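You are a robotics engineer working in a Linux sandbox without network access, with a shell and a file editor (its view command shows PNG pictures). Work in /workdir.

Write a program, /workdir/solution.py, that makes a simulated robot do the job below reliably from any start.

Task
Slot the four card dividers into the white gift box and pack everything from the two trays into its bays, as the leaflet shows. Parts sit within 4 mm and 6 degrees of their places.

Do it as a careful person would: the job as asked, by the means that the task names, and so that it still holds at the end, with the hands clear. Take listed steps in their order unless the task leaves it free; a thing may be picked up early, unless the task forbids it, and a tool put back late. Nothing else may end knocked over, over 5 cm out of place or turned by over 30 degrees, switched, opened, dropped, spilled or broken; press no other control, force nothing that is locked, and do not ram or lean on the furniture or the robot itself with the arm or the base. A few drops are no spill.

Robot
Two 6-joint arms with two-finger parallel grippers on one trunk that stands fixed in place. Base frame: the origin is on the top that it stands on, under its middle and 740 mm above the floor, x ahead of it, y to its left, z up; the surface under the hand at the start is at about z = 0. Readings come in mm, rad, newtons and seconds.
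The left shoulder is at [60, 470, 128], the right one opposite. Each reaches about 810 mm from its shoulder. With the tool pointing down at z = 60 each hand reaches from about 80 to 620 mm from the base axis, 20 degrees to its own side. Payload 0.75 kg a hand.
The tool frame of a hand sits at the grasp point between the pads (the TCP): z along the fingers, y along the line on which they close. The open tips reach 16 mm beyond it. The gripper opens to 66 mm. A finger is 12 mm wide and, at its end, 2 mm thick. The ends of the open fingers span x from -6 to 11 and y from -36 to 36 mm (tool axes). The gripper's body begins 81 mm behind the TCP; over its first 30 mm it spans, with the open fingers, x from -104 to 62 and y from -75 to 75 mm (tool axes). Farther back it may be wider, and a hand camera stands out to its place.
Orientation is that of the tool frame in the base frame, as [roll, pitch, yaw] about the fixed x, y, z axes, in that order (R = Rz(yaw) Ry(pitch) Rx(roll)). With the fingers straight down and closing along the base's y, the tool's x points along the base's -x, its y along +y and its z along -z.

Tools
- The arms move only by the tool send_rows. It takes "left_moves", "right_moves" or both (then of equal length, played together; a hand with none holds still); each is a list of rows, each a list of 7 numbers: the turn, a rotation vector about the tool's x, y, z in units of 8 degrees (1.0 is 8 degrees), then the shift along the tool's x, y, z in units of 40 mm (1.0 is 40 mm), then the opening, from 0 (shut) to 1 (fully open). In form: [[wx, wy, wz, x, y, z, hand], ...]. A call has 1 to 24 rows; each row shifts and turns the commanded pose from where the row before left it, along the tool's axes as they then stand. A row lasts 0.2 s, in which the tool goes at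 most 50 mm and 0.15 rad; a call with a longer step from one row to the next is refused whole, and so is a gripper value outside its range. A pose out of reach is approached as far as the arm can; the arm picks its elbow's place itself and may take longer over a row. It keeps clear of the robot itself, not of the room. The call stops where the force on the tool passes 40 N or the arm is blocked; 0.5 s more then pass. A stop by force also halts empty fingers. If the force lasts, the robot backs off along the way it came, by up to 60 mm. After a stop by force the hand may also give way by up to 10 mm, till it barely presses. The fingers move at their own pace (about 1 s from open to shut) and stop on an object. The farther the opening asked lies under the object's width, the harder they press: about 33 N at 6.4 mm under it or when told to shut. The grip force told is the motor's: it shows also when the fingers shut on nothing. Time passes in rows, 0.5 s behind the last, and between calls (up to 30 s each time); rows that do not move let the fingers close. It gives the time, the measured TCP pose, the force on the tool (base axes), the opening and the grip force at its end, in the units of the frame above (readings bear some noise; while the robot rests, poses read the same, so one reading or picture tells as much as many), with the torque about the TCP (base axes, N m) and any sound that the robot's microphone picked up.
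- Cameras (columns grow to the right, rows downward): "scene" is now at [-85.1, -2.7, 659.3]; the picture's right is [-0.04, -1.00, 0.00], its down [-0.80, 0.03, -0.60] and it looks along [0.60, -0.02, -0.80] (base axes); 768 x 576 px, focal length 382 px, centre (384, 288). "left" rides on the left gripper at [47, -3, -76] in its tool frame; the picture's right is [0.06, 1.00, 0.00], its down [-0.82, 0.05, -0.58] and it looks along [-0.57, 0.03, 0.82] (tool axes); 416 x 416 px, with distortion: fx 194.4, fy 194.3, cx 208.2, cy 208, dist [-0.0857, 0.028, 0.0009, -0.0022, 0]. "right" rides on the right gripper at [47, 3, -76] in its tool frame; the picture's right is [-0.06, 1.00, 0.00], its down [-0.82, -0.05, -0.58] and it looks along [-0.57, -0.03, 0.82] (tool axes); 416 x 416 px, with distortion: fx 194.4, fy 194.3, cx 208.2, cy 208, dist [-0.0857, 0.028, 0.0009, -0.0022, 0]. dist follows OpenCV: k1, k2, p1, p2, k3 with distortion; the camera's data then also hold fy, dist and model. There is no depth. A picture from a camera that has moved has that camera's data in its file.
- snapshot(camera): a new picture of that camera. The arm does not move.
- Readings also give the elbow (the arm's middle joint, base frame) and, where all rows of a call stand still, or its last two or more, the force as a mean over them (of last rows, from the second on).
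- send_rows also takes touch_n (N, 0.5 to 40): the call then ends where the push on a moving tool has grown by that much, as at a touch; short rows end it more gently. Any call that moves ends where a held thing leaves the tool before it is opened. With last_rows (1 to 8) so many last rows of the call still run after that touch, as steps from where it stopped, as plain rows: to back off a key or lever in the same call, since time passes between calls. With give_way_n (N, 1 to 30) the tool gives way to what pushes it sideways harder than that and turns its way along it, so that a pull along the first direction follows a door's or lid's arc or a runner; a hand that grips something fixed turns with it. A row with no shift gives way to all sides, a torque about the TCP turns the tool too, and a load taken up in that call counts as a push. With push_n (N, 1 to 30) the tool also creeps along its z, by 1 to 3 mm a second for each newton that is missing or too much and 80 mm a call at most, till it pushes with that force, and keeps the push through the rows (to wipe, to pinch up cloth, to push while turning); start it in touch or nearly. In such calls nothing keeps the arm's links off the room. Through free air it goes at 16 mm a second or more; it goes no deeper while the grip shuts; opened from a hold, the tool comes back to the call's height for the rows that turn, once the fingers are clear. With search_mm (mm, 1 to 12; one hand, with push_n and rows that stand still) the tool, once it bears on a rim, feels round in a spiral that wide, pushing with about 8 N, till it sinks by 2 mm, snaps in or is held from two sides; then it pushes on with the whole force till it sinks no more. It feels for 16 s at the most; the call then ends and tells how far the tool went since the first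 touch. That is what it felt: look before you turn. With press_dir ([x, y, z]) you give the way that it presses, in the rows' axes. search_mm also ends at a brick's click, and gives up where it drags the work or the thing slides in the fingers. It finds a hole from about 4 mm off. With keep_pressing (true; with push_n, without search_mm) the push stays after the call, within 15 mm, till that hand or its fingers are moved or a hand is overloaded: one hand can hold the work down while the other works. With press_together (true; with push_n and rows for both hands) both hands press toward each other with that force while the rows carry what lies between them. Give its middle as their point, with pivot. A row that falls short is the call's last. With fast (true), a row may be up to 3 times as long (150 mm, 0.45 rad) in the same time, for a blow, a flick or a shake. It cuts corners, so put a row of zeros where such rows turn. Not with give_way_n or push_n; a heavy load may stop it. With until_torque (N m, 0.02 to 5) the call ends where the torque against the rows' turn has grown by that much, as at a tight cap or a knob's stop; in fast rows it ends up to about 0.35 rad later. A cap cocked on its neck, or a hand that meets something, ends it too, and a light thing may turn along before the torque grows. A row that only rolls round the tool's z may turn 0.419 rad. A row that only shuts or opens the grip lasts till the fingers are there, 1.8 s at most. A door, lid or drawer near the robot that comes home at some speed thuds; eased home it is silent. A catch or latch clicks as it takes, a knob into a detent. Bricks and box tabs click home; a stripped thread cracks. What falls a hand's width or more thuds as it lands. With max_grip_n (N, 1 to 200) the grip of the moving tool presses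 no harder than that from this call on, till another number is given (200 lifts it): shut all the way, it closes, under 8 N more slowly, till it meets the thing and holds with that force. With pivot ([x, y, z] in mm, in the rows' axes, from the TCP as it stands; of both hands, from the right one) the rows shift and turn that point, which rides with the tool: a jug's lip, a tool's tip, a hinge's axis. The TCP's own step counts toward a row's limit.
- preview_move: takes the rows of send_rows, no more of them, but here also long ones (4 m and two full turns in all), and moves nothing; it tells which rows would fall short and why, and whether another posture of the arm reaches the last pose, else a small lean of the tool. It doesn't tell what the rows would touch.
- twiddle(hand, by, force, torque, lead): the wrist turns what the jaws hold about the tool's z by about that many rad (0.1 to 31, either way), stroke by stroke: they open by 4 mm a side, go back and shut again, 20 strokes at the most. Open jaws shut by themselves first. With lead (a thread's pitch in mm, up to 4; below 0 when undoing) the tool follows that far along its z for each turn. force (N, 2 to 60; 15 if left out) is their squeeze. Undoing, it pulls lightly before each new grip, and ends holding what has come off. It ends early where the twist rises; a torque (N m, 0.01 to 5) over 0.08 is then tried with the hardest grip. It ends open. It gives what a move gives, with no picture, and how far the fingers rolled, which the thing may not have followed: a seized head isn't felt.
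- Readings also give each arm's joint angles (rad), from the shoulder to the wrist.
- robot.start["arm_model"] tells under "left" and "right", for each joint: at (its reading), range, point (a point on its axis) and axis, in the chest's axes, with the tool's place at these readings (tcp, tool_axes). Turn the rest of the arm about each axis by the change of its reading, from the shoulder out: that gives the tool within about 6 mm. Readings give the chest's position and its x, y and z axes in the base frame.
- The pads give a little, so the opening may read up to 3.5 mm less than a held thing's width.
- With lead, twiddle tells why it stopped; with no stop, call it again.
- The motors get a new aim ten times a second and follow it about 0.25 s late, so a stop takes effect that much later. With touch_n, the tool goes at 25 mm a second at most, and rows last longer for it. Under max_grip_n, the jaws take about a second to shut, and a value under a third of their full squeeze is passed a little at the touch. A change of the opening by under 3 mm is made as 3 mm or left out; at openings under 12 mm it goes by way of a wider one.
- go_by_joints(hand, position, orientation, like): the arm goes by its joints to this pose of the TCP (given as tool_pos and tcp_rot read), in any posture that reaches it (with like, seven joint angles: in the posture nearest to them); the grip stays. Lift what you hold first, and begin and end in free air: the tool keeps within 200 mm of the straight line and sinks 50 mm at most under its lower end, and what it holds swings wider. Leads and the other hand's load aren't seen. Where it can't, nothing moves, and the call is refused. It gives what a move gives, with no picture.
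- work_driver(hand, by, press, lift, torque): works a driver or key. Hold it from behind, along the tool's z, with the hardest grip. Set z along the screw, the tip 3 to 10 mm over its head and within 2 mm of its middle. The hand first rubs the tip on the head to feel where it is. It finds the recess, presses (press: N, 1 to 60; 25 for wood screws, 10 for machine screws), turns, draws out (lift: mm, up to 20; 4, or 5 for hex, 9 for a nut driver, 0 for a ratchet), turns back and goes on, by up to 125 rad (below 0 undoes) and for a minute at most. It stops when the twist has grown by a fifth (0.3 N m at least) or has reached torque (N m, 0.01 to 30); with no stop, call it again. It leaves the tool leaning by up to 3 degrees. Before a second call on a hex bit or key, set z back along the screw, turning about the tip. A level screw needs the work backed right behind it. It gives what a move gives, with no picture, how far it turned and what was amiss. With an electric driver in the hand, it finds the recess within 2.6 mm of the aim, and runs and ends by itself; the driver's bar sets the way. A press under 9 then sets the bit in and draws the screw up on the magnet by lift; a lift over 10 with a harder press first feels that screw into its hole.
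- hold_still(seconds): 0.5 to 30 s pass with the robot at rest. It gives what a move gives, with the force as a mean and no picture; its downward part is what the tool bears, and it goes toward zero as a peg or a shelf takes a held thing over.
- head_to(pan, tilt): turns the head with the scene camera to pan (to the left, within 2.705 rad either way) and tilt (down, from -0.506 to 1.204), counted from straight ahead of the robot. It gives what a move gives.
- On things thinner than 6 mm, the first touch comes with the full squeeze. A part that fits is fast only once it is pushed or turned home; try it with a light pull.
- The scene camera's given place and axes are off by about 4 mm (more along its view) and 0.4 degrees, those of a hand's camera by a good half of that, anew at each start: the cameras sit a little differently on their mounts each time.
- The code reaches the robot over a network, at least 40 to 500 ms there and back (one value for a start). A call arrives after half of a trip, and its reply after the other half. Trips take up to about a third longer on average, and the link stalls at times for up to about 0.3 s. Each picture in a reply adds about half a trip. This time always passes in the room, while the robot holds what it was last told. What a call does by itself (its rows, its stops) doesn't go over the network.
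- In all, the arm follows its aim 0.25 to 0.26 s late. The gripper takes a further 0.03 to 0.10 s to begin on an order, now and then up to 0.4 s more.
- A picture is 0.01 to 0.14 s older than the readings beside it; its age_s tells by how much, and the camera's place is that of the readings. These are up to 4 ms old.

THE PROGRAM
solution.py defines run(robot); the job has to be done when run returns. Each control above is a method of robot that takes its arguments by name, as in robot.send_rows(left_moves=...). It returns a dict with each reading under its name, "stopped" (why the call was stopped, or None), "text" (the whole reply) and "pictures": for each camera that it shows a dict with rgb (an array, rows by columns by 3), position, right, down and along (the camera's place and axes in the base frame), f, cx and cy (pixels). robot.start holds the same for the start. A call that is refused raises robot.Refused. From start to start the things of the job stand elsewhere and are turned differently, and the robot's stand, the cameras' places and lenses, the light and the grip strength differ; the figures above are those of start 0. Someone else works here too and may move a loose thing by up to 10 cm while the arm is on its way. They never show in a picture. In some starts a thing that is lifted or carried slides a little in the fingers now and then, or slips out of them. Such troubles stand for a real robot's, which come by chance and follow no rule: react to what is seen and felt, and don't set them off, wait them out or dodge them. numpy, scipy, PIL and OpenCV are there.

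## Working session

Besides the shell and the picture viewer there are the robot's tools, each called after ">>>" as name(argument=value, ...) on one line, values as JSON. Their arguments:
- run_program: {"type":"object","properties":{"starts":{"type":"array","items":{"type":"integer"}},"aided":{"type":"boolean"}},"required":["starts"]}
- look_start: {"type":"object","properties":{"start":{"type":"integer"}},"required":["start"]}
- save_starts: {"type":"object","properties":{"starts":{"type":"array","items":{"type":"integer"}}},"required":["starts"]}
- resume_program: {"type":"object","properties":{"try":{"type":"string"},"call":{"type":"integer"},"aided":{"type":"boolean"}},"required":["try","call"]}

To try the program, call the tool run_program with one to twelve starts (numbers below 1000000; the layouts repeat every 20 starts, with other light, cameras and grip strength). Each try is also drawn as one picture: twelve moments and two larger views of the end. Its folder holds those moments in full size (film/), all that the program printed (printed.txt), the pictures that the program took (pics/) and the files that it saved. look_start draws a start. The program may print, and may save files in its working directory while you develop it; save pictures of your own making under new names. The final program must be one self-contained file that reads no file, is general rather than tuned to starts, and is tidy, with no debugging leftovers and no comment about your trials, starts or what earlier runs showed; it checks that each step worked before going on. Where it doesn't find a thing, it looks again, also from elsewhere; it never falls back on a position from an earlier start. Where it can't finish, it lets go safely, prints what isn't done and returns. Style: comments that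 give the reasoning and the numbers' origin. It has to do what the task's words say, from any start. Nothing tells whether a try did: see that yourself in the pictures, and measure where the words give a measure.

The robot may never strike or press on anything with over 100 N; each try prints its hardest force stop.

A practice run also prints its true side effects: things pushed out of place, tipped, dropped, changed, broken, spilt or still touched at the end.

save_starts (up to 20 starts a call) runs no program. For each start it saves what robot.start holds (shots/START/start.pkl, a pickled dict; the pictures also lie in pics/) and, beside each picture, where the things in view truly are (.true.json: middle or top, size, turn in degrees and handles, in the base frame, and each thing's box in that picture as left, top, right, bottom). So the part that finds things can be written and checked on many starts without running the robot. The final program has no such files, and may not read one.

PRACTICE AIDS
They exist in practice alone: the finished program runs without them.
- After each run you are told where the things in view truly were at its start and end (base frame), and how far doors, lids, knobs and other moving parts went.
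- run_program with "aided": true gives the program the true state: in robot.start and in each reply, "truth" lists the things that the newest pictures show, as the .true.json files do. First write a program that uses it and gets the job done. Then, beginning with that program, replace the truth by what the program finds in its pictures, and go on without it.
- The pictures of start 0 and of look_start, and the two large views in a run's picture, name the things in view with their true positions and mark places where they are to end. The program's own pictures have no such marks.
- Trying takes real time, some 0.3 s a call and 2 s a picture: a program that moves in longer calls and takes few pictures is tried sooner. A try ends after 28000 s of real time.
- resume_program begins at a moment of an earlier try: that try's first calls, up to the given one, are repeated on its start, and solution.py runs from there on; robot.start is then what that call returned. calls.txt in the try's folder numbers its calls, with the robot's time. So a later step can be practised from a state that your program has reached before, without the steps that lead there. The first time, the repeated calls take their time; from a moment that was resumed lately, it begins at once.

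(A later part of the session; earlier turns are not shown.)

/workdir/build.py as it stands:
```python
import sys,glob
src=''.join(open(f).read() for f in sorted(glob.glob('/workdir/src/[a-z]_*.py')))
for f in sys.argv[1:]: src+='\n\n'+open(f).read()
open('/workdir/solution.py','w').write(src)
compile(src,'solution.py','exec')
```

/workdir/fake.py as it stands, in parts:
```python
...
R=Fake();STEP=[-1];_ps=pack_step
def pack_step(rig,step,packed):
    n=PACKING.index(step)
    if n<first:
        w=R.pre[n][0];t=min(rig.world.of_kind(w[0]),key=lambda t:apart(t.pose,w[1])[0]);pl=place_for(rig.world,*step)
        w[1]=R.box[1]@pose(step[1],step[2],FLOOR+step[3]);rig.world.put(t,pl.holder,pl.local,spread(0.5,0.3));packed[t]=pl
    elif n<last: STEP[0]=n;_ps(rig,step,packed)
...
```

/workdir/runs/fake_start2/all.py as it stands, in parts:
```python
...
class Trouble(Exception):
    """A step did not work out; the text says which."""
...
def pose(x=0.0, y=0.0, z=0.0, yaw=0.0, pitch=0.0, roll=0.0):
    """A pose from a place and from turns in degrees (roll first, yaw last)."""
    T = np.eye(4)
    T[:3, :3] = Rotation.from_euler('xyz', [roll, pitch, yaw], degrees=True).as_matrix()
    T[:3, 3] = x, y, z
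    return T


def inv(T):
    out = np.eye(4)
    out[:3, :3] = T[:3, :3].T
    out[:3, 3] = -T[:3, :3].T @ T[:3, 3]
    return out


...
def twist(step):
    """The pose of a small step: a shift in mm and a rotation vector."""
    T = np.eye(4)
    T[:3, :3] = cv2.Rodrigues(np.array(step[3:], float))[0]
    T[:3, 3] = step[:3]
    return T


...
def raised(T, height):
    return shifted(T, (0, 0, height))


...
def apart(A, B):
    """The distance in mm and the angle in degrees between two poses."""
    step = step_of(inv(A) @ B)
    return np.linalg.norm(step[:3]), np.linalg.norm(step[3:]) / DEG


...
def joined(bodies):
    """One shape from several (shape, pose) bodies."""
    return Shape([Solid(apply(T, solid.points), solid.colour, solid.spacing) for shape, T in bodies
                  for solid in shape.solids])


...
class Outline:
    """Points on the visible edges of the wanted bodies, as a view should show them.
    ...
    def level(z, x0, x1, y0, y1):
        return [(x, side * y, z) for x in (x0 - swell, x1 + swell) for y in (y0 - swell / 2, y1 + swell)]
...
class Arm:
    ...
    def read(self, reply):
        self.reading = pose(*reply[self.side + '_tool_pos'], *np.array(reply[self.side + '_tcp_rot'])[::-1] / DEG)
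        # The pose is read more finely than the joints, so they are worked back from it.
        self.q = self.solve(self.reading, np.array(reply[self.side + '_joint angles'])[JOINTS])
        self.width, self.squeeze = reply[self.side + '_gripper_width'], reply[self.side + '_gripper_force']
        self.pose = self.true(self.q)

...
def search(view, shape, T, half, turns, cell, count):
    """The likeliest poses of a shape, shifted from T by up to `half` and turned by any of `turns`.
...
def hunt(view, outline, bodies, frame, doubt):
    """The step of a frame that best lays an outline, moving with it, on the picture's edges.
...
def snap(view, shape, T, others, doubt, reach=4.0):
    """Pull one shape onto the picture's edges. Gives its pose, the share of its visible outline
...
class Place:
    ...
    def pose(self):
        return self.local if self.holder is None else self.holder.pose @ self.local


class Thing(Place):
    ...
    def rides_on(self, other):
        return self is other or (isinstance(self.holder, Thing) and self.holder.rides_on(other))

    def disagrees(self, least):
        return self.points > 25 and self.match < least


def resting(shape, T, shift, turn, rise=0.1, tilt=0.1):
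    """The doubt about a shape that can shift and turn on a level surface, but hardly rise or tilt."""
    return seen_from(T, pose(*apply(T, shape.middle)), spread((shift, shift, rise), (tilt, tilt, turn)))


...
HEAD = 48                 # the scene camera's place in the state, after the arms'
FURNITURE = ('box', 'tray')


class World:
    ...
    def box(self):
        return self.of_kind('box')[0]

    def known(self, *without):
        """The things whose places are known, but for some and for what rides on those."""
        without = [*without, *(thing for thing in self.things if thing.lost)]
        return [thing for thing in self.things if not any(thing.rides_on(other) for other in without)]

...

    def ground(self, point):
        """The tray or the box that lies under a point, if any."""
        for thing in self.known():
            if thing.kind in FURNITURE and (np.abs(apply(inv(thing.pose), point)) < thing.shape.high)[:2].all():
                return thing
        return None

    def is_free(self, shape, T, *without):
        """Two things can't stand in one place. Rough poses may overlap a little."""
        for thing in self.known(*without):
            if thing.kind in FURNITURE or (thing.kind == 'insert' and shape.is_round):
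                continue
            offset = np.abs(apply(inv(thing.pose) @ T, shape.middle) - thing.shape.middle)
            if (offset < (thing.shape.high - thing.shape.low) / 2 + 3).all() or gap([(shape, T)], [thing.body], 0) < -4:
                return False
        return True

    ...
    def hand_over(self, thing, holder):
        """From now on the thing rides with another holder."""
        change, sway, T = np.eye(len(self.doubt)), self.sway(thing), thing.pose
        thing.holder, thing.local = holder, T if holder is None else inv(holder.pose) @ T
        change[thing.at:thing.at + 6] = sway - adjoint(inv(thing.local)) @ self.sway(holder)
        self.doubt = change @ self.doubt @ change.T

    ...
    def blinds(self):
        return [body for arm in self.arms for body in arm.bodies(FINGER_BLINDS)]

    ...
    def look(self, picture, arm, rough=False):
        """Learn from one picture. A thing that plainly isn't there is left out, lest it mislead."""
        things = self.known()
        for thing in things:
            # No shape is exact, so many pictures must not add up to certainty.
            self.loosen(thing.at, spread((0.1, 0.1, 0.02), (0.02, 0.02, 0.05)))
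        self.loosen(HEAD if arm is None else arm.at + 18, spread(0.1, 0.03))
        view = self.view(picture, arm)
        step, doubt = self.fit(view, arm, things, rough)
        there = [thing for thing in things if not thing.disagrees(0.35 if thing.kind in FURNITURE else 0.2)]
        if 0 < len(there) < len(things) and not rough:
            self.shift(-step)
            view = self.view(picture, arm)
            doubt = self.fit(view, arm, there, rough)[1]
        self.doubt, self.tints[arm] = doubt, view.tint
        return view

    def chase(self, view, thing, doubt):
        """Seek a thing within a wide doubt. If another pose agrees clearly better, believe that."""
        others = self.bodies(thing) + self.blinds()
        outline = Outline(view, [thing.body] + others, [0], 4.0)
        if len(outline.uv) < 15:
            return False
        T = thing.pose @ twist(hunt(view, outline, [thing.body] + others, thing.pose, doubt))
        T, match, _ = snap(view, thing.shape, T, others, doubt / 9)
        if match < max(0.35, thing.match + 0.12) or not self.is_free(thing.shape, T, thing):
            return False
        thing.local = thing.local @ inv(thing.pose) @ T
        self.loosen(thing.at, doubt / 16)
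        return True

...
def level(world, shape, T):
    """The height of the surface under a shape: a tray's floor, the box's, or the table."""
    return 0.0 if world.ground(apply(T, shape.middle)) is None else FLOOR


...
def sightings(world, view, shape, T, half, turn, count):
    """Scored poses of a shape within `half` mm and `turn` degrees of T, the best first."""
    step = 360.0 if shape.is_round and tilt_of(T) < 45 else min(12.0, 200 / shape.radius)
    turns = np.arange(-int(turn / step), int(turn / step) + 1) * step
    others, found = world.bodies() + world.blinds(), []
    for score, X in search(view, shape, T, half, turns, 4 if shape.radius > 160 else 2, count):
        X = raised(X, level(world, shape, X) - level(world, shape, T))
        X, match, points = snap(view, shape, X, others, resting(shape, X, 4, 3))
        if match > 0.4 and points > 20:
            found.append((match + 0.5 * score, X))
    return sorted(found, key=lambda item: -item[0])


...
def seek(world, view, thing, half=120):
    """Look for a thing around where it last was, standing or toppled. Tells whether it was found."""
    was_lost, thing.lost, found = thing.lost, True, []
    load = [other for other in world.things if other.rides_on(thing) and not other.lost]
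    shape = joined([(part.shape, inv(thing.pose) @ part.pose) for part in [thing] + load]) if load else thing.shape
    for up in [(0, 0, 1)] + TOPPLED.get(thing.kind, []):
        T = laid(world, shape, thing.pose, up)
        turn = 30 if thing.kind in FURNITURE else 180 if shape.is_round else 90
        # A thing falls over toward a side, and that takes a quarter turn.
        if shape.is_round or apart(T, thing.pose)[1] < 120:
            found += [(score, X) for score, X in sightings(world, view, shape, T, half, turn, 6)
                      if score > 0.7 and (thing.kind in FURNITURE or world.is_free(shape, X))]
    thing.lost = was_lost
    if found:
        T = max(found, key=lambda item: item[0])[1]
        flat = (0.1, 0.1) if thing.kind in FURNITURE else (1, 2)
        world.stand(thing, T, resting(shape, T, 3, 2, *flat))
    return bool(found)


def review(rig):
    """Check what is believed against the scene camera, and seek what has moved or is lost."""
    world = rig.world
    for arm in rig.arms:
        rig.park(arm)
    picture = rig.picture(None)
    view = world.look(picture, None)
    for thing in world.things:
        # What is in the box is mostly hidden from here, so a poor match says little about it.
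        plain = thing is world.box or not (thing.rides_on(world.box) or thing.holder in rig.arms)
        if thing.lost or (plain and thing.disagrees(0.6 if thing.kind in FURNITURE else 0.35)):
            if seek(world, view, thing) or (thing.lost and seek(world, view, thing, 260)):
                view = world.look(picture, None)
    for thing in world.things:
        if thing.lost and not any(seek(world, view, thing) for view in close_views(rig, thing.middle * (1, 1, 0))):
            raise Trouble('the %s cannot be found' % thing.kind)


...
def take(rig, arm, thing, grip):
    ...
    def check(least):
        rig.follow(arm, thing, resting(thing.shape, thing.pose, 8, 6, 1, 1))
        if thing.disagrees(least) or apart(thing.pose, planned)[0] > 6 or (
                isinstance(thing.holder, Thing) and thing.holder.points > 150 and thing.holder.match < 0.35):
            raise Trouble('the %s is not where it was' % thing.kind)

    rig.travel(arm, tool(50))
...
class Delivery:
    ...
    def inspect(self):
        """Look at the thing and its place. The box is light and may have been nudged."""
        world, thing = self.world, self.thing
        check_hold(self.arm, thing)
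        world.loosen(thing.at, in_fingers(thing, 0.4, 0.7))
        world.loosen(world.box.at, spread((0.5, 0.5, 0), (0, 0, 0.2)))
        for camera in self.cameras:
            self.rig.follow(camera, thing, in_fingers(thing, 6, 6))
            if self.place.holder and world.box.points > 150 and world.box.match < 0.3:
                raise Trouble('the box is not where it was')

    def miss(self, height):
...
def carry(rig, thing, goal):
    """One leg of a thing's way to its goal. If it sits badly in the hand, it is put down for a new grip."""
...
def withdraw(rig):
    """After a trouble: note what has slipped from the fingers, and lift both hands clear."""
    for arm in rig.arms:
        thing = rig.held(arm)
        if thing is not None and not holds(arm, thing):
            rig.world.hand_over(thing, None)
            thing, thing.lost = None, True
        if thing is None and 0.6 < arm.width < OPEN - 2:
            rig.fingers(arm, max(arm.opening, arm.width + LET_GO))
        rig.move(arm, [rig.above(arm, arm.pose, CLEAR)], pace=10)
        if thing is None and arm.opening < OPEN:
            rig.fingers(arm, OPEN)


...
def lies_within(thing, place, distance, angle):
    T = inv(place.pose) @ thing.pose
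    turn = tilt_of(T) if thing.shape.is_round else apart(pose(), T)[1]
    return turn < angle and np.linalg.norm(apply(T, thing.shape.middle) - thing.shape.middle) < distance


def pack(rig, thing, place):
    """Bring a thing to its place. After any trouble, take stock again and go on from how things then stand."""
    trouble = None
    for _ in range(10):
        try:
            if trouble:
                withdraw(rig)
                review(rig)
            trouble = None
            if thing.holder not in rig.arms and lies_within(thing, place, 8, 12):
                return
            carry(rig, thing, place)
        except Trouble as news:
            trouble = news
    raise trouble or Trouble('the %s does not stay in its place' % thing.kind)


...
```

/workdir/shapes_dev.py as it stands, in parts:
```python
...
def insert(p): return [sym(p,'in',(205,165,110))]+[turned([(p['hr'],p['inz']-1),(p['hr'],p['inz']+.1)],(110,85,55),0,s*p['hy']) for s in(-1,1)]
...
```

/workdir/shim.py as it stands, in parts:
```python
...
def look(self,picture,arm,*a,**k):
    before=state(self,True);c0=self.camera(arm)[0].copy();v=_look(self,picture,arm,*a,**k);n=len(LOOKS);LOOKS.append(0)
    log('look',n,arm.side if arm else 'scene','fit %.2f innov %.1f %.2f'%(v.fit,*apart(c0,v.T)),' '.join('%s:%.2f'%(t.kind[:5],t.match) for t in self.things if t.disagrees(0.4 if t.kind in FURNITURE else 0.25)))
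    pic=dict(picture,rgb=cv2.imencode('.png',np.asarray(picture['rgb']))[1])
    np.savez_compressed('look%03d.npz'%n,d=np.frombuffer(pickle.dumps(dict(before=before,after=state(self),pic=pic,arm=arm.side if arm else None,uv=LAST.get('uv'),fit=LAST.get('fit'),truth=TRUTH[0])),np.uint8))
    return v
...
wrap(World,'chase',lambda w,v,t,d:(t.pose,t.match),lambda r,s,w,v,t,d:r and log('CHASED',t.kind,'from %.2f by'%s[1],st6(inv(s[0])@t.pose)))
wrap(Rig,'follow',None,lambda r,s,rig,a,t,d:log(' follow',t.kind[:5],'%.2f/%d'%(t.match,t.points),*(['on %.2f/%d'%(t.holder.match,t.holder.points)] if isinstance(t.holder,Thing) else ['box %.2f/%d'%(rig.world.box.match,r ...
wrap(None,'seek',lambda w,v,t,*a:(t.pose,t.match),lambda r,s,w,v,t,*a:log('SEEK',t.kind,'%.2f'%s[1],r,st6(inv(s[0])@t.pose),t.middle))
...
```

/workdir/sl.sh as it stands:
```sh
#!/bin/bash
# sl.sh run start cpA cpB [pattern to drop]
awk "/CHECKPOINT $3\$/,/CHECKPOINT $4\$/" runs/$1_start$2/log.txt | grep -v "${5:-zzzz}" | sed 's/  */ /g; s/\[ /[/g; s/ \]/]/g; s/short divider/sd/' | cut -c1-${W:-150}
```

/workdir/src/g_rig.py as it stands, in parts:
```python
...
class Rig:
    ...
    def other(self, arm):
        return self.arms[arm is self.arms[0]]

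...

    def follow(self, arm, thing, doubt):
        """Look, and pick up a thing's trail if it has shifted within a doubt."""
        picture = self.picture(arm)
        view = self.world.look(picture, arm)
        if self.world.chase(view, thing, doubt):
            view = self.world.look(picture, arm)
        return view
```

```bash
cd /workdir && cat > ed.py <<'E'
def sub(f,a,b):
    import glob
    f=glob.glob('/workdir/src/%s_*.py'%f)[0] if len(f)==1 else f
    s=open(f).read(); assert s.count(a)==1,(f,a,s.count(a)); open(f,'w').write(s.replace(a,b))
def cut(f,a,b,new):
    import glob
    f=glob.glob('/workdir/src/%s_*.py'%f)[0] if len(f)==1 else f
    s=open(f).read();i=s.index(a);j=s.index(b,i) if b else len(s);open(f,'w').write(s[:i]+new+s[j:])
E
python3 - <<'E'
from ed import *
sub('j','''            thing, thing.lost = None, True
''','''            thing.lost, thing = True, None
''')
sub('j','''        if thing.disagrees(least) or apart(thing.pose, planned)[0] > 6 or (
                isinstance(thing.holder, Thing) and thing.holder.points > 150 and thing.holder.match < 0.35):
            raise Trouble('the %s is not where it was' % thing.kind)
''','''        if apart(thing.pose, planned)[0] > 6:
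            world.hand_over(thing, None)  # it stays where it was seen, even if its tray has moved too
            raise Trouble('the %s has moved' % thing.kind)
        if thing.disagrees(least) or (thing.holder and thing.holder.points > 150 and thing.holder.match < 0.35):
            raise Trouble('the %s is not where it was' % thing.kind)
''')
cut('h','    for score, X in search(','    return sorted(found','''    furniture = shape.radius > 160
    peaks = [(score, raised(X, level(world, shape, X) - level(world, shape, T)))
             for score, X in search(view, shape, T, half, turns, 4 if furniture else 2, 6 * count)]
    for score, X in itertools.islice((peak for peak in peaks if furniture or world.is_free(shape, peak[1])), count):
        X, match, points = snap(view, shape, X, others, resting(shape, X, 4, 3))
        if match > 0.4 and points > 20 and (furniture or world.is_free(shape, X)):
            found.append((match + 0.5 * score, X))
''')
cut('h','        # A thing falls over toward','    thing.lost = was_lost','''        # Only a dropped thing topples, by a quarter turn, and that needs better evidence.
        toppling = (thing.pose[:3, :3] @ up)[2]
        if toppling > 0.7 or (was_lost and toppling > -0.7):
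            found += [(score - 0.1 * (toppling < 0.7), X) for score, X in sightings(world, view, shape, T, half, turn, 6)]
    found = [item for item in found if item[0] > 0.7]
''')
E
export OMP_NUM_THREADS=1 OPENBLAS_NUM_THREADS=1; timeout 560 python3 fake.py 2 0 6 0:tray:10:-14:3 1:slide:5:3:4 4:move:-10:20:20 > f2.txt 2>&1 & timeout 560 python3 fake.py 1 14 20 14:slip 15:box:-30:20:8 > f1.txt 2>&1; wait; tail -n 6 f1.txt; tail -n 6 f2.txt; grep -h "TROUBLE\|EVENT\|SEEK\|PLACED\|CHASED" runs/fake_start[12]/log.txt | cut -c1-150
```

```text
The battery does not seem to sit exactly in its place.
took 102 s calls 377 looks 113 events left []

Stopped: the tube does not stay in its place. Not packed: tube, tube, charger, charger, insert, dental kit, cotton buds, comb, cable, tea, towel, towel, battery, battery, bottle, bottle.
took 142 s calls 423 looks 147 events left []

[51 62s] EVENT ['14', 'slip']
[51 63s] TROUBLE the right arm was stopped: the held thing left the tool
[57 69s] SEEK towel 0.94 True [ -0.4  -1.  -49.8   0.    0.1  -0.4] [ 290.3 -239.2   13.1]
[89 97s] PLACED towel 0.96/157 [ 0.1 -3.2 -0.5  0.1 -0.2 -0.2]
[101 107s] EVENT ['15', 'box', '-30', '20', '8']
[119 122s] PLACED towel 0.63/155 [-0.5  0.1 -0.8  0.4 -1.8  0.2]
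[145 147s] PLACED battery 0.97/109 [-0.1  0.1 -0.   0.1  0.  -0. ]
[176 181s] TROUBLE the box is not where it was
[180 187s] SEEK box 0.06 True [-29.2  21.8  -0.   -0.1   0.    7.4] [312.3 -29.1  31. ]
[203 209s] PLACED battery 0.98/110 [-0.3  2.   0.2 -0.4  0.3  0.1]
[229 234s] PLACED battery 0.97/108 [-0.3  0.1 -0.1  0.   0.1 -0.1]
[265 270s] CHASED battery from 0.81 by [-0.5 -0.5  0.2 -0.5 -0.3 -0. ]
[265 270s] PLACED battery 0.94/112 [-6.3  2.1 -0.5 -0.4 -0.  -0.6]
[318 314s] PLACED bottle 0.92/64 [ 0.2 -0.2 -0.   0.  -0.1 -0. ]
[372 363s] PLACED bottle 0.89/59 [-0.1 -0.1  0.1 -0.  -0.2 -0. ]
[33 44s] EVENT ['0', 'tray', '10', '-14', '3']
[34 47s] CHASED short divider from 0.00 by [13.2 10.4  0.   1.5  0.1  3.1]
[34 47s] TROUBLE the short divider has moved
[38 53s] SEEK tray 0.15 True [  8.5 -14.6   0.   -0.    0.1   3.1] [361.8 246.5   5.5]
[94 107s] PLACED short divider 0.82/97 [ 0.3 -0.  -0.8 -0.4 -0.2  0.1]
[151 161s] PLACED short divider 0.81/110 [ 0.1  0.2 -0.4  0.1 -0.   0. ]
[165 175s] EVENT ['1', 'slide', '5', '3', '4']
[176 190s] CHASED short divider from 0.64 by [-4.2  0.1  0.   0.  -0.2 -0.1]
[213 220s] PLACED short divider 0.83/95 [ 0.2 -0.8 -0.7 -1.3 -0.3  0.1]
[270 275s] PLACED short divider 0.88/96 [ 0.2 -0.3  0.  -0.7 -0.1  0. ]
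[333 330s] PLACED long divider 0.82/144 [ 0.9 -0.  -0.3  0.3 -1.4  0.1]
[335 333s] EVENT ['4', 'move', '-10', '20', '20']
[336 336s] CHASED tube from 0.08 by [-10.3  19.3  -1.5  -3.7   0.8  20.5]
[336 336s] TROUBLE the tube has moved
[340 341s] TROUBLE no hand can take the tube to its place
[343 342s] TROUBLE no hand can take the tube to its place
[346 343s] TROUBLE no hand can take the tube to its place
[349 345s] TROUBLE no hand can take the tube to its place
[352 346s] TROUBLE no hand can take the tube to its place
[355 347s] TROUBLE no hand can take the tube to its place
[358 348s] TROUBLE no hand can take the tube to its place
[386 372s] PLACED tube 0.95/128 [-0.1  0.  -0.1 -0.  -0.1 -0.2]
[419 406s] PLACED tube 0.94/87 [-0.  -2.4 -0.  -0.1 -0.2 -0.2]
[419 406s] TROUBLE the tube does not stay in its place
```

```bash
cd /workdir && sed -n '/EVENT.*box/,/PLACED battery/p' runs/fake_start1/log.txt | cut -c1-170 | head -24
```

```text
[101 107s] EVENT ['15', 'box', '-30', '20', '8']
[102 109s] look 36 right fit 0.51 innov 0.3 0.03 box:0.32 denta:0.00 tea:0.03 inser:0.07 tube:0.02 tube:0.03 charg:0.00 long :0.05 short:0.00 short:0.00 short:0.03 towel:
[102 109s]  follow towel 0.87/183 box 0.32/159 
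[102 109s] inspect z 95.7 off [ 0.8  0.2  0.8  0.2 -0.9 -0. ] miss 0.9 slid 2.2 inhand [-0.5  1.2 -0.9]
[102 109s] release [-0.   0.  11.7  0.   0.   0. ] bottom 32.2 at [ 33.2 -32.2  20.5]
[106 113s] look 37 right fit 0.54 innov 0.4 0.03 box:0.05 denta:0.01 tea:0.00 inser:0.03 tube:0.02 tube:0.00 charg:0.00 long :0.05 short:0.00 short:0.01 short:0.03 towel:
[106 113s]  follow towel 0.86/182 box 0.05/123 
[106 113s] inspect z 72.2 off [-0.2  1.5  0.2 -0.1  0.3  0.1] miss 1.6 slid 0.4 inhand [-0.5  1.  -0.7]
[111 118s] look 38 right fit 0.48 innov 0.5 0.09 box:0.00 denta:0.01 tea:0.00 comb:0.08 inser:0.06 tube:0.03 long :0.01 short:0.15 short:0.01 short:0.19 towel:0.01 cable:
[111 118s]  follow towel 0.86/181 box 0.00/121 
[111 118s] inspect z 43.7 off [ 0.8  0.5  0.  -0.1 -0.  -0.1] miss 0.8 slid 0.1 inhand [-0.5  1.1 -0.7]
[114 119s] look 39 right fit 0.45 innov 0.2 0.06 box:0.00 denta:0.01 tea:0.01 comb:0.10 inser:0.00 tube:0.03 long :0.01 short:0.02 short:0.03 towel:0.01 cable:0.11
[114 119s]  follow towel 0.78/183 box 0.00/103 
[114 119s] inspect z 32.2 off [ 0.3  0.3  0.6 -0.2 -0.6  0.1] miss 0.5 slid 0.7 inhand [-0.4  1.  -1.3]
[119 122s] look 40 right fit 0.33 innov 0.9 0.18 box:0.03 denta:0.01 tea:0.00 comb:0.04 inser:0.05 tube:0.02 tube:0.01 charg:0.00 long :0.03 short:0.00 short:0.00 short:0
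[119 122s]  follow towel 0.63/155 on 0.03/242 
[119 122s] PLACED towel 0.63/155 [-0.5  0.1 -0.8  0.4 -1.8  0.2]
[119 122s] CHECKPOINT 16
[120 126s] == take battery left [283.8 301.   35.9] grip [ 0.  0. 66.] [0. 0. 0.]
[122 128s] look 41 left fit 0.96 innov 0.1 0.02 
[122 128s]  follow batte 0.97/108 on 0.96/149 
[125 129s] look 42 left fit 0.96 innov 0.2 0.10 
[125 129s]  follow batte 0.97/115 on 0.96/119 
[129 133s] look 43 left fit 0.96 innov 0.0 0.01 
```

```bash
cd /workdir && python3 - <<'E'
from ed import *
sub('f','''    def ground(self, point):''','''    def loaded(self, thing):
        """The shape of a thing together with what rides on it."""
        parts = [other for other in self.things if other is thing or (other.rides_on(thing) and not other.lost)]
        return joined([(part.shape, inv(thing.pose) @ part.pose) for part in parts]) if parts[1:] else thing.shape

    def support(self, thing, least=25):
        """How the last picture agreed with a thing and its load; 1 if it showed too few points of them."""
        parts = [other for other in self.known() if other.rides_on(thing)]
        points = sum(part.points for part in parts)
        return sum(part.match * part.points for part in parts) / points if points > least else 1.0

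    def ground(self, point):''')
sub('f','''
    def disagrees(self, least):
        return self.points > 25 and self.match < least
''','')
sub('f','''        there = [thing for thing in things if not thing.disagrees(0.35 if thing.kind in FURNITURE else 0.2)]
''','''        there = self.known(*(thing for thing in things if self.support(thing) < (0.3 if thing.kind in FURNITURE else 0.2)))
''')
cut('f','        others = self.bodies(thing) + self.blinds()\n        outline','        thing.local = thing.local @ inv(thing.pose)','''        shape, others = self.loaded(thing), self.bodies(thing) + self.blinds()
        bodies = [(shape, thing.pose)] + others
        outline = Outline(view, bodies, [0], 9.0 if thing.kind in FURNITURE else 4.0)
        if len(outline.uv) < 15:
            return False
        T, match, _ = snap(view, shape, thing.pose @ twist(hunt(view, outline, bodies, thing.pose, doubt)), others, doubt / 9)
        if match < max(0.35, self.support(thing, 0) + 0.12) or not self.is_free(thing.shape, T, thing):
            return False
''')
sub('f','''        """Two things can't stand in one place. Rough poses may overlap a little."""
        for thing in self.known(*without):
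            if thing.kind in FURNITURE or (thing.kind == 'insert' and shape.is_round):
                continue
''','''        """Two things can't stand in one place, but rough poses may overlap a little. Bottles stand in the insert."""
        for thing in self.known(*without) if shape.radius < LARGE else ():
            if thing.kind in FURNITURE or (thing.kind == 'insert' and shape.is_round):
                continue
''')
sub('f','''FURNITURE = ('box', 'tray')
''','''FURNITURE = ('box', 'tray')
LARGE = 160.0             # only their shapes have a greater radius
''')
cut('h','    furniture = shape.radius','    return sorted(found','''    peaks = [(score, raised(X, level(world, shape, X) - level(world, shape, T)))
             for score, X in search(view, shape, T, half, turns, 4 if shape.radius > LARGE else 2, 6 * count)]
    for score, X in itertools.islice((peak for peak in peaks if world.is_free(shape, peak[1])), count):
        X, match, points = snap(view, shape, X, others, resting(shape, X, 4, 3))
        if match > 0.4 and points > 20 and world.is_free(shape, X):
            found.append((match + 0.5 * score, X))
''')
cut('h','    was_lost, thing.lost, found','    for up in [(0, 0, 1)]','''    shape, was_lost, thing.lost, found = world.loaded(thing), thing.lost, True, []
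''')
sub('h','''plain and thing.disagrees(0.6 if thing.kind in FURNITURE else 0.35)''','''plain and world.support(thing) < (0.55 if thing.kind in FURNITURE else 0.35)''')
cut('g','    def follow(self',None,'''    def follow(self, arm, thing, doubt):
        """Look, and pick up a thing's trail if it has shifted within a doubt, or what is under it has."""
        world, picture = self.world, self.picture(arm)
        view, ground = world.look(picture, arm), world.ground(thing.middle)
        if ground and world.support(ground, 100) < 0.45:
            if world.chase(view, ground, resting(ground.shape, ground.pose, 12, 3)):
                view = world.look(picture, arm)
            if world.support(ground, 100) < 0.28:
                raise Trouble('the %s is not where it was' % ground.kind)
        if world.chase(view, thing, doubt):
            world.look(picture, arm)
''')
sub('j','''        if thing.disagrees(least) or (thing.holder and thing.holder.points > 150 and thing.holder.match < 0.35):''','''        if world.support(thing) < least:''')
sub('j','''            if self.place.holder and world.box.points > 150 and world.box.match < 0.3:
                raise Trouble('the box is not where it was')
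''','')
cut('k','    trouble = None\n','def pack_step','''    def arrived():
        return thing.holder not in rig.arms and lies_within(thing, place, 8, 12)

    trouble = None
    for _ in range(12):
        try:
            if trouble:
                withdraw(rig)
                review(rig)
            trouble = None
            if not arrived():
                carry(rig, thing, place)
            if arrived():
                return
        except Trouble as news:
            trouble = news
    raise trouble or Trouble('the %s does not stay in its place' % thing.kind)


''')
sub('shim.py',"for t in self.things if t.disagrees(0.4 if t.kind in FURNITURE else 0.25))","for t in self.things if t.points>25 and t.match<0.2)[:70]")
sub('shim.py',"*(['on %.2f/%d'%(t.holder.match,t.holder.points)] if isinstance(t.holder,Thing) else ['box %.2f/%d'%(rig.world.box.match,rig.world.box.points)])","'on %.2f'%(rig.world.support(rig.world.ground(t.middle),100) if rig.world.ground(t.middle) else 1)")
E
export OMP_NUM_THREADS=1 OPENBLAS_NUM_THREADS=1; timeout 560 python3 fake.py 2 0 2 0:tray:10:-14:3 1:box:6:9:1 > f2.txt 2>&1 & timeout 560 python3 fake.py 1 14 16 14:slip 15:box:-30:20:8 > f1.txt 2>&1; wait; tail -n 6 f1.txt; tail -n 6 f2.txt; grep -h "TROUBLE\|EVENT\|SEEK\|PLACED\|CHASED" runs/fake_start[12]/log.txt | cut -c1-150; python3 build.py shim.py
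```

```text
took 36 s calls 123 looks 43 events left []

took 51 s calls 214 looks 77 events left []

[51 62s] EVENT ['14', 'slip']
[51 63s] TROUBLE the right arm was stopped: the held thing left the tool
[57 69s] SEEK towel 0.94 True [ -0.4  -1.  -49.8   0.    0.1  -0.4] [ 290.3 -239.2   13.1]
[89 97s] PLACED towel 0.96/157 [ 0.1 -3.2 -0.5  0.1 -0.2 -0.2]
[101 107s] EVENT ['15', 'box', '-30', '20', '8']
[102 109s] CHASED box from 0.32 by [-30.7  19.   -0.2   0.1  -0.    7.9]
[119 125s] PLACED towel 0.96/111 [ 0.2  0.1 -0.2 -0.1 -0.1  0.2]
[33 44s] EVENT ['0', 'tray', '10', '-14', '3']
[34 47s] CHASED tray from 0.11 by [  9.4 -14.2  -0.   -0.    0.1   3. ]
[34 47s] TROUBLE the short divider has moved
[94 106s] PLACED short divider 0.83/95 [ 0.4 -0.8 -0.6 -1.5 -0.3  0.1]
[151 160s] PLACED short divider 0.78/85 [ 0.   0.5 -0.9  1.2 -0.1 -0.1]
[165 174s] EVENT ['1', 'box', '6', '9', '1']
[167 180s] CHASED box from 0.11 by [ 5.9  8.9 -0.   0.   0.1  1. ]
[209 215s] PLACED short divider 0.84/90 [ 0.3 -0.7 -0.7 -1.3 -0.4  0.1]
```

>>> run_program(starts=[2,1], aided=true)

```text
start 2: the program ran to its end; ended at 2300 s after 1358 calls; force stops 0; side effects: none; picture: runs/018_start2/film.png
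truly, at the start (base frame, mm): white gift box middle [323.0, -42.0, 31.0], turned -90.0 degrees; short divider middle [433.0, 265.0, 22.0], turned -87.0 degrees; short divider middle [401.0, 263.0, 22.0], turned -87.0 degrees; short divider middle [369.0, 261.0, 22.0], turned -87.0 degrees; long divider middle [465.0, 266.0, 22.0], turned -87.0 degrees; bottle insert middle [255.0, 168.0, 19.0], turned -87.0 degrees; gift bottle middle [252.0, -422.0, 46.0], turned -91.0 degrees; gift bottle middle [251.0, -482.0, 46.0], turned -91.0 degrees; spare battery middle [272.0, 365.0, 36.0], turned -87.0 degrees; travel charger middle [313.0, 251.0, 16.0], turned -87.0 degrees; cream gift tube middle [425.0, -272.0, 18.0], turned -91.0 degrees; spare battery middle [275.0, 307.0, 36.0], turned -87.0 degrees; travel charger middle [249.0, 248.0, 16.0], turned -87.0 degrees; cream gift tube middle [424.0, -336.0, 18.0], turned -91.0 degrees; coiled cable middle [321.0, 171.0, 13.0], turned 3.0 degrees; tea carton middle [323.0, -453.0, 19.0], turned -1.0 degrees
truly, at the end (base frame, mm): white gift box middle [325.0, -42.0, 31.0], turned -90.0 degrees; short divider middle [325.0, 39.0, 22.0], turned 0.0 degrees; short divider middle [325.0, -8.0, 22.0], turned 0.0 degrees; short divider middle [325.0, -99.0, 22.0], turned 0.0 degrees; long divider middle [298.0, -42.0, 22.0], turned -90.0 degrees; bottle insert middle [266.0, -134.0, 19.0], turned -90.0 degrees; gift bottle middle [265.0, -150.0, 46.0], turned -101.0 degrees; gift bottle middle [266.0, -118.0, 46.0], turned -90.0 degrees; spare battery middle [359.0, -119.0, 36.0], turned -90.0 degrees; travel charger middle [264.0, 62.0, 16.0], turned -90.0 degrees; cream gift tube middle [355.0, 60.0, 18.0], turned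 -88.0 degrees; spare battery middle [359.0, -149.0, 36.0], turned -89.0 degrees; travel charger middle [263.0, 16.0, 16.0], turned -89.0 degrees; cream gift tube middle [355.0, 13.0, 18.0], turned -89.0 degrees; coiled cable middle [264.0, -35.0, 13.0], turned -91.0 degrees; tea carton middle [264.0, -74.0, 19.0], turned -90.0 degrees

start 1: the program ran to its end; ended at 2037 s after 1329 calls; force stops 0; side effects: none; picture: runs/018_start1/film.png
truly, at the start (base frame, mm): white gift box middle [342.0, -49.0, 31.0], turned -92.0 degrees; short divider middle [439.0, 248.0, 22.0], turned -91.0 degrees; short divider middle [407.0, 248.0, 22.0], turned -91.0 degrees; short divider middle [375.0, 249.0, 22.0], turned -91.0 degrees; long divider middle [471.0, 247.0, 22.0], turned -91.0 degrees; bottle insert middle [255.0, 164.0, 19.0], turned -91.0 degrees; gift bottle middle [251.0, -383.0, 46.0], turned -92.0 degrees; gift bottle middle [250.0, -443.0, 46.0], turned -92.0 degrees; spare battery middle [285.0, 359.0, 36.0], turned -91.0 degrees; travel charger middle [318.0, 242.0, 16.0], turned -91.0 degrees; cream gift tube middle [426.0, -235.0, 18.0], turned -92.0 degrees; spare battery middle [284.0, 301.0, 36.0], turned -91.0 degrees; travel charger middle [254.0, 244.0, 16.0], turned -91.0 degrees; cream gift tube middle [425.0, -299.0, 18.0], turned -92.0 degrees; coiled cable middle [321.0, 162.0, 13.0], turned -1.0 degrees; tea carton middle [323.0, -415.0, 19.0], turned -2.0 degrees
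truly, at the end (base frame, mm): white gift box middle [337.0, -49.0, 31.0], turned -91.0 degrees; short divider middle [339.0, 32.0, 22.0], turned -1.0 degrees; short divider middle [338.0, -14.0, 22.0], turned -1.0 degrees; short divider middle [337.0, -105.0, 22.0], turned -1.0 degrees; long divider middle [310.0, -48.0, 22.0], turned -91.0 degrees; bottle insert middle [277.0, -139.0, 19.0], turned -92.0 degrees; gift bottle middle [275.0, -155.0, 46.0], turned -106.0 degrees; gift bottle middle [278.0, -123.0, 46.0], turned -91.0 degrees; spare battery middle [370.0, -125.0, 36.0], turned -91.0 degrees; travel charger middle [277.0, 57.0, 16.0], turned -91.0 degrees; cream gift tube middle [370.0, 55.0, 18.0], turned -92.0 degrees; spare battery middle [369.0, -158.0, 36.0], turned -90.0 degrees; travel charger middle [279.0, 10.0, 16.0], turned -91.0 degrees; cream gift tube middle [367.0, 9.0, 18.0], turned -90.0 degrees; coiled cable middle [278.0, -38.0, 13.0], turned -92.0 degrees; tea carton middle [275.0, -78.0, 19.0], turned -91.0 degrees
The battery does not seem to sit exactly in its place.
The bottle does not seem to sit exactly in its place.
```

```bash
cd /workdir && ls runs/018_start1 | grep -v "look\|^cp"; cat runs/018_start1/printed.txt | head -3; ls runs/018_start1/film | head -30 | tr '\n' ' '; for s in 2 1; do echo; grep -h "TROUBLE\|SEEK\|PLACED\|CHASED\|SOUND" runs/018_start$s/log.txt | sed 's/  */ /g; s/\[ /[/g; s/ \]/]/g; s/short divider/sd/' | cut -c1-120; done
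```

```text
calls.txt
film
film.png
final.pkl
log.txt
pics
printed.txt
solution.py
The battery does not seem to sit exactly in its place.
The bottle does not seem to sit exactly in its place.
00_0s.png 01_52s.png 02_124s.png 03_199s.png 04_386s.png 05_590s.png 06_811s.png 07_991s.png 08_1356s.png 09_1617s.png 10_1978s.png 11_2037s.png 
[92 168s] PLACED sd 0.75/96 [1. -0.6 -1.3 -1.2 -0.4 -0.2]
[95 177s] CHASED sd from 0.31 by [-1.7 1.2 -0.6 0.3 -0.5 -0.7]
[158 278s] PLACED sd 0.48/110 [0.1 0.3 0.1 -0.3 -0.3 0.2]
[219 379s] PLACED sd 0.75/96 [0.7 -1.1 -1.1 -1.4 -0.3 -0.1]
[277 479s] CHASED sd from 0.36 by [1.5 5.3 -2.7 0.3 -1.7 -0.3]
[278 479s] PLACED sd 0.93/101 [1.1 4.2 -1.4 1.8 -0.2 0.]
[359 616s] CHASED long divider from 0.20 by [-2.4 0.1 -4.4 -2.2 1. -0.6]
[359 616s] PLACED long divider 0.79/156 [-0.6 0.2 -6. -2.1 1.6 -0.2]
[391 675s] PLACED tube 0.65/92 [-0.6 -2.8 -0.4 0.3 0.2 1.5]
[393 680s] CHASED tube from 0.08 by [-10.1 32.3 -0.7 0.1 0.3 -2.]
[393 680s] TROUBLE the tube has moved
[418 725s] CHASED tube from 0.50 by [3.5 -0.1 -3.4 0.6 -1.3 0.4]
[435 754s] CHASED tube from 0.17 by [-6.3 0.4 -2.2 0.8 14.9 -0.5]
[442 768s] CHASED tube from 0.30 by [3.9 -0.5 -3.1 0.3 5. -0.8]
[457 793s] CHASED tube from 0.15 by [-4.3 -0.3 -3.7 0.2 10.9 -0.5]
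[463 805s] TROUBLE the tube does not go into its place
[487 848s] PLACED tube 0.54/90 [-0.1 -2.1 -0.1 0.1 0.5 0.8]
[520 906s] PLACED charger 0.74/64 [0. -0.3 0.2 -0.1 0.4 -0.2]
[552 959s] PLACED charger 0.63/63 [-0.5 0.1 0. -0.1 0.1 -0.3]
[580 1006s] PLACED insert 0.91/185 [1.7 -0.1 0.5 -0.1 -0.3 -0.]
[649 1121s] CHASED insert from 0.51 by [13.7 0.1 7.6 0.2 -28.9 -0.]
[669 1154s] PLACED insert 0.83/59 [0.8 0.8 0.1 0.1 0. -0.]
[705 1218s] PLACED dental kit 0.88/112 [-0.1 -0.6 -0.1 -0.6 -0.7 -0.8]
[739 1277s] PLACED cotton buds 0.89/112 [-1.2 0.8 -0.4 0.6 0.1 0.]
[772 1336s] PLACED comb 0.93/112 [-0.2 0.4 -0. -0. 0.7 -0.2]
[803 1395s] PLACED cable 0.50/115 [-0.4 -1.8 0.1 0.4 0.4 0.1]
[838 1458s] PLACED tea 0.74/78 [-0.7 1.5 -0.2 -0.2 0.7 -0.3]
[870 1510s] PLACED towel 0.90/156 [0.7 -0.9 -0.2 -0.4 0.2 -0.1]
[899 1559s] CHASED towel from 0.31 by [-2.1 0.4 0.4 0. 14.2 0.4]
[914 1584s] PLACED towel 0.86/167 [-1. -1.2 0.2 -0.2 0.2 -0.9]
[939 1628s] PLACED battery 0.87/110 [-0.9 0.4 -0.5 -0.4 0.2 0.2]
[974 1688s] PLACED battery 0.62/109 [-0.3 0.6 -1.4 -0.1 0.2 0.2]
[1000 1732s] PLACED battery 0.87/110 [-1.3 0.3 -0.5 -0.3 0.2 0.]
[1039 1800s] PLACED battery 0.79/112 [-1.1 -1.7 -0.6 -0.9 1.4 -0.5]
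[1086 1875s] CHASED bottle from 0.45 by [-3.9 0.1 17.4 -0.3 2.5 -0.3]
[1087 1875s] CHASED bottle from 0.26 by [6.5 0.5 10.2 0.2 -9.9 -0.4]
[1132 1938s] CHASED bottle from 0.31 by [0.4 -0.5 18.1 -0.4 5.8 -0.1]
[1136 1946s] CHASED bottle from 0.18 by [2.4 0.5 -17.7 0.2 -6.7 0.4]
[1138 1951s] TROUBLE the bottle does not go into its place
[1147 1972s] CHASED bottle from 0.13 by [-0.4 0.1 -25.3 -0.3 2. -0.2]
[1187 2026s] CHASED bottle from 0.39 by [-6.3 -0.9 0.9 -0.1 5.5 -0.5]
[1223 2077s] TROUBLE the bottle does not go into its place
[1232 2099s] CHASED bottle from 0.40 by [-6.2 0.1 1. -0.2 4.7 0.3]
[1247 2126s] CHASED bottle from 0.53 by [-5. -0.1 -2.6 0.2 5.1 0.7]
[1253 2134s] CHASED bottle from 0.27 by [4.3 -0.5 3.3 -0.2 -4.2 0.3]
[1302 2206s] PLACED bottle 0.63/66 [1.8 -0.2 -0.1 -0.3 0.2 0.]
[1353 2288s] PLACED bottle 0.66/67 [1.6 -0.1 0.2 -0.1 -0. 0.]

[98 163s] PLACED sd 0.66/89 [0.6 -1.2 -1.4 -1.4 -0.6 -0.]
[184 285s] PLACED sd 0.61/111 [-0.2 1.1 0.5 -0.3 -0.3 0.3]
[239 368s] PLACED sd 0.66/84 [1.2 -0.1 -1.4 -0.6 -0.7 -0.2]
[301 464s] PLACED sd 0.78/99 [0.4 -1.5 0. -1.6 -0.1 -0.1]
[361 554s] PLACED long divider 0.76/201 [-0.4 -0.1 -0.1 -0.1 0.2 -0.]
[399 615s] PLACED tube 0.46/102 [0.7 -0.8 -0.5 -0.1 -0.1 -1.6]
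[432 670s] CHASED tube from 0.15 by [-6.3 -0.9 -3.3 -0.9 19.7 -0.1]
[440 686s] CHASED tube from 0.17 by [-7.5 0.2 -2.3 -0.5 16.4 -0.3]
[468 733s] PLACED tube 0.60/100 [-1.5 0.7 -0.5 0.1 -0.4 0.5]
[500 785s] PLACED charger 0.76/65 [-1. -0.2 0. -0.1 0.2 -0.6]
[532 835s] PLACED charger 0.41/65 [-2.7 0. -0. 0.1 0. 0.9]
[558 876s] PLACED insert 0.91/186 [1.4 -0.3 0.5 -0. -0.3 -0.4]
[561 885s] TROUBLE the insert is not where it was
[565 894s] SEEK insert 0.05 True [41.6 74.8 -0.8 -0. 0.3 -3.2] [168.6 74.4 15.1]
[621 975s] PLACED insert 0.84/66 [0.5 -0. 0.3 0.3 -0.5 0.1]
[656 1030s] PLACED dental kit 0.83/114 [-1.3 -1.4 -0.2 -0.2 0.2 0.6]
[689 1081s] PLACED cotton buds 0.79/118 [0.8 2.1 0. 0.3 -0.3 0.2]
[732 1146s] PLACED comb 0.87/102 [-2. -0.1 -0.2 0.2 -1.5 0.1]
[761 1199s] PLACED cable 0.50/116 [1. 1.3 -0.1 0.6 0.3 1.4]
[800 1262s] PLACED tea 0.71/82 [-1.3 1.7 -0.1 -0.2 0.4 0.1]
[833 1310s] PLACED towel 0.87/160 [0.4 -1.2 0.1 -0.5 0. 0.5]
[853 1343s] CHASED towel from 0.49 by [-0.4 -0. -1.3 -0.2 1.9 -0.1]
[879 1380s] PLACED towel 0.88/159 [0.3 -1.5 -0.2 -0.1 0. -0.1]
[906 1422s] PLACED battery 0.93/110 [-0.7 0.1 -0.5 -0.3 0.4 0.]
[918 1446s] TROUBLE the right arm was stopped: stopped in row 7 (right hand): the held thing left the tool; the commande
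[924 1456s] SEEK battery 0.87 True [-1.1 -1. -18.7 -0.2 -0. 0.6] [125. -0. 32.]
[962 1512s] PLACED battery 0.33/120 [-2.6 -0.4 0.8 3.5 -0.7 0.1]
[989 1552s] PLACED battery 0.95/111 [-1.8 -0.5 -0.4 -0.3 0.2 -0.1]
[1029 1613s] CHASED battery from 0.61 by [0.9 2.1 1.1 2.1 -6. 0.5]
[1029 1613s] PLACED battery 0.63/97 [0.3 -0.5 0.6 -1.2 -4.4 0.]
[1125 1738s] TROUBLE the bottle does not go into its place
[1134 1759s] CHASED bottle from 0.28 by [-13.2 -0.6 1.6 -0.2 10.5 0.]
[1216 1866s] TROUBLE the bottle does not go into its place
[1225 1887s] CHASED bottle from 0.44 by [3.1 -0.1 1.5 0.1 -3.5 0.1]
[1262 1937s] PLACED bottle 0.62/71 [1.8 0. 0.1 0.2 -0.6 0.]
[1324 2025s] CHASED bottle from 0.59 by [-2.2 -3.9 -2.8 0.7 1.4 -1.7]
[1324 2025s] PLACED bottle 0.73/62 [-0.1 -4.2 -2.7 0.5 1.4 -1.7]
```

```bash
cd /workdir && W=135 ./sl.sh 018 2 4 6 "look\|gripped" | sed 's/^\[[0-9]* [0-9]*s\]//' | grep -v "follow.*[0-9][0-9][0-9]\.[0-9]*\]$" | head -60
```

```text
 CHECKPOINT 4
 == take tube right [426.7 -270.1 17.] grip [-30.5 0. 22.1] [0. -24. 0.]
 follow tube 0.85/152 on 0.86 TRUE [101.5 -228.3 19.4] yaw -1 tilt 2 est [103.8 -229.4 18.5]
 follow tube 0.81/156 on 0.82 TRUE [101.5 -228.3 19.4] yaw -1 tilt 2 est [103.7 -229.4 18.3]
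 follow tube 0.73/151 on 0.75 TRUE [101.5 -228.3 19.4] yaw -1 tilt 2 est [103.6 -229.4 18.4]
 release [-0.2 0.1 39.3 4. -0. 0.] bottom 44.5 at [32.5 104.9 4.]
 inspect z 104.7 off [-0.7 1.4 0.1 0.7 -0.2 1.] miss 2.3 slid 1.7 inhand [-0.3 -0.1 0.2]
 follow tube 0.43/132 on 0.70 TRUE [31.2 105. 85.] yaw 0 tilt 5 est [31.7 104.2 84.6]
 inspect z 72.4 off [-0.1 0.2 -0.2 0.3 0.3 -0.2] miss 0.4 slid 0.5 inhand [-0.4 0. 0.4]
 follow tube 0.45/132 on 0.66 TRUE [31.2 104. 57.1] yaw 0 tilt 4 est [31.7 103.7 56.4]
 inspect z 43.8 off [-0.1 -0.4 0.1 -0.3 -0.2 0.] miss 0.4 slid 0.4 inhand [-0.6 0.3 0.5]
 opened TRUE [30.4 101.9 18.1] yaw 1 tilt 2 est [31.8 103.6 56.3]
 follow tube 0.65/92 on 0.73 TRUE [30.4 101.9 18.2] yaw 1 tilt 2 est [31.5 102. 17.3]
 PLACED tube 0.65/92 [-0.6 -2.8 -0.4 0.3 0.2 1.5]
 CHECKPOINT 5
 == take tube right [426.3 -334.3 17.1] grip [-26.2 0. 23.3] [0. -8. 0.]
 CHASED tube from 0.08 by [-10.1 32.3 -0.7 0.1 0.3 -2.]
 follow tube 0.88/153 on 0.90 TRUE [91.2 -261.3 18.9] yaw -3 tilt 2 est [93.6 -260.5 17.3]
 TROUBLE the tube has moved
 == take tube right [416.4 -302.3 16.2] grip [-26.2 0. 23.3] [0. -8. 0.]
 follow tube 0.85/145 on 0.94 TRUE [91.6 -261.2 19.1] yaw -3 tilt 2 est [92.8 -262.2 17.4]
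 follow tube 0.87/159 on 0.97 TRUE [91.6 -261.2 19.1] yaw -3 tilt 2 est [92.8 -262.1 17.4]
 follow tube 0.82/168 on 0.97 TRUE [91.6 -261.2 19.1] yaw -3 tilt 2 est [92.8 -262.1 17.3]
 release [0.2 0. 11.6 -0. 5. -0.] bottom 15.4 at [32.5 57.8 4.]
 inspect z 92.8 off [0.1 1.5 -0.5 -0.1 -0.5 1.8] miss 3.3 slid 2.9 inhand [-0.7 0.5 -0.8]
 release [0.2 0. 9.5 -0. 5. -0.] bottom 13.3 at [32.5 57.8 4.]
 follow tube 0.51/144 on 0.69 TRUE [30.6 58.2 83.2] yaw 0 tilt 4 est [33.5 57.8 80.]
 inspect z 66.3 off [0.4 -0.2 0. -0.2 -0. -0.1] miss 0.4 slid 0.7 inhand [-1.1 0.9 -1.1]
 CHASED tube from 0.50 by [3.5 -0.1 -3.4 0.6 -1.3 0.4]
 follow tube 0.61/139 on 0.70 TRUE [29.6 58.2 60.2] yaw 0 tilt 4 est [35.1 58.4 54.2]
 inspect z 41.1 off [2.1 0.6 -0.5 0.6 -0.9 0.5] miss 2.2 slid 4.8 inhand [-3.2 4.5 -2.]
 follow tube 0.57/137 on 0.71 TRUE [27.5 58.3 91.1] yaw 0 tilt 5 est [32.7 57.8 85.2]
 inspect z 71.3 off [-0.4 -0.2 0.1 0.1 0.2 -0.] miss 0.4 slid 0.5 inhand [-3.1 4.2 -1.7]
 follow tube 0.60/137 on 0.71 TRUE [27.6 57.2 60.1] yaw 0 tilt 5 est [32.9 57.2 53.8]
 inspect z 40.0 off [-0.3 -0.8 -0. -0.2 0.1 0.1] miss 0.8 slid 0.4 inhand [-3.2 4.4 -1.6]
 follow tube 0.11/124 on 0.62 TRUE [28.9 59.1 32.1] yaw 0 tilt 18 est [34.7 58.7 31.1]
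 inspect z 17.2 off [1.4 0.9 0.2 0.4 -0. -0.2] miss 1.5 slid 0.0 inhand [-3.2 4.4 -1.6]
 CHASED tube from 0.17 by [-6.3 0.4 -2.2 0.8 14.9 -0.5]
 follow tube 0.58/121 on 0.72 TRUE [26.6 57.2 56.1] yaw 0 tilt 19 est [28.7 57.8 53.]
 inspect z 25.2 off [-9.5 0. 14. 0.3 15.2 -0.7] miss 10.3 slid 18.1 inhand [-4. -0.1 13.5]
 follow tube 0.39/133 on 0.77 TRUE [30.6 57.2 81.1] yaw 0 tilt 7 est [33.3 57.6 81.6]
 inspect z 68.5 off [0.5 -0.5 -0.6 -0.2 -0.6 0.3] miss 0.8 slid 2.2 inhand [-5.2 -0.5 12.8]
 CHASED tube from 0.30 by [3.9 -0.5 -3.1 0.3 5. -0.8]
 follow tube 0.53/126 on 0.73 TRUE [30.7 57.2 58.1] yaw -1 tilt 8 est [35.8 57.2 54.1]
 inspect z 35.3 off [0.9 -0.6 5.3 0.3 5.3 -0.9] miss 4.4 slid 8.5 inhand [-8. 1.8 17.7]
 follow tube 0.45/128 on 0.75 TRUE [27.6 57.3 88.1] yaw 0 tilt 3 est [33.2 57.3 85.]
 inspect z 71.3 off [0.1 -0.7 0.1 -0.1 0.1 0.] miss 0.7 slid 0.8 inhand [-7.5 1.3 17.9]
 follow tube 0.48/127 on 0.74 TRUE [28.7 58.2 61.1] yaw 0 tilt 3 est [33. 58.5 58.1]
 inspect z 44.1 off [-0.4 0.5 0.3 -0.1 0.4 0.2] miss 0.7 slid 0.6 inhand [-7.5 1.1 18.3]
 CHASED tube from 0.15 by [-4.3 -0.3 -3.7 0.2 10.9 -0.5]
 follow tube 0.61/75 on 0.69 TRUE [29.8 57.1 27.1] yaw 0 tilt 13 est [32.5 57.1 24.3]
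 inspect z 0.4 off [-4.4 -0.6 10.3 0.3 10.9 -0.7] miss 4.6 slid 14.7 inhand [-8.2 0.3 29.1]
 follow tube 0.49/111 on 0.70 TRUE [28.8 58.2 59.1] yaw 0 tilt 2 est [30.6 58.1 57.3]
 inspect z 44.4 off [-2.3 0.2 -1. 0.2 -0.9 -0.1] miss 2.8 slid 1.8 inhand [-8. -0.4 28.2]
 follow tube 0.51/111 on 0.73 TRUE [31.8 57.1 58.1] yaw 0 tilt 3 est [33.2 57. 56.6]
 inspect z 42.8 off [-0. -0.9 0. 0.1 -0. 0.2] miss 1.1 slid 0.4 inhand [-7.9 -0.7 28.2]
 TROUBLE the tube does not go into its place
 release [0.1 0.1 22.6 -0. 5. -0.] bottom 26.5 at [32.5 57.8 4.]
 inspect z 92.9 off [-3.1 2.1 0.6 -0. 0.9 0.1] miss 3.1 slid 1.1 inhand [-7.4 -1.4 28.7]
 follow tube 0.57/111 on 0.79 TRUE [33.8 58.1 87.2] yaw 0 tilt 3 est [34.5 58.3 85.9]
```

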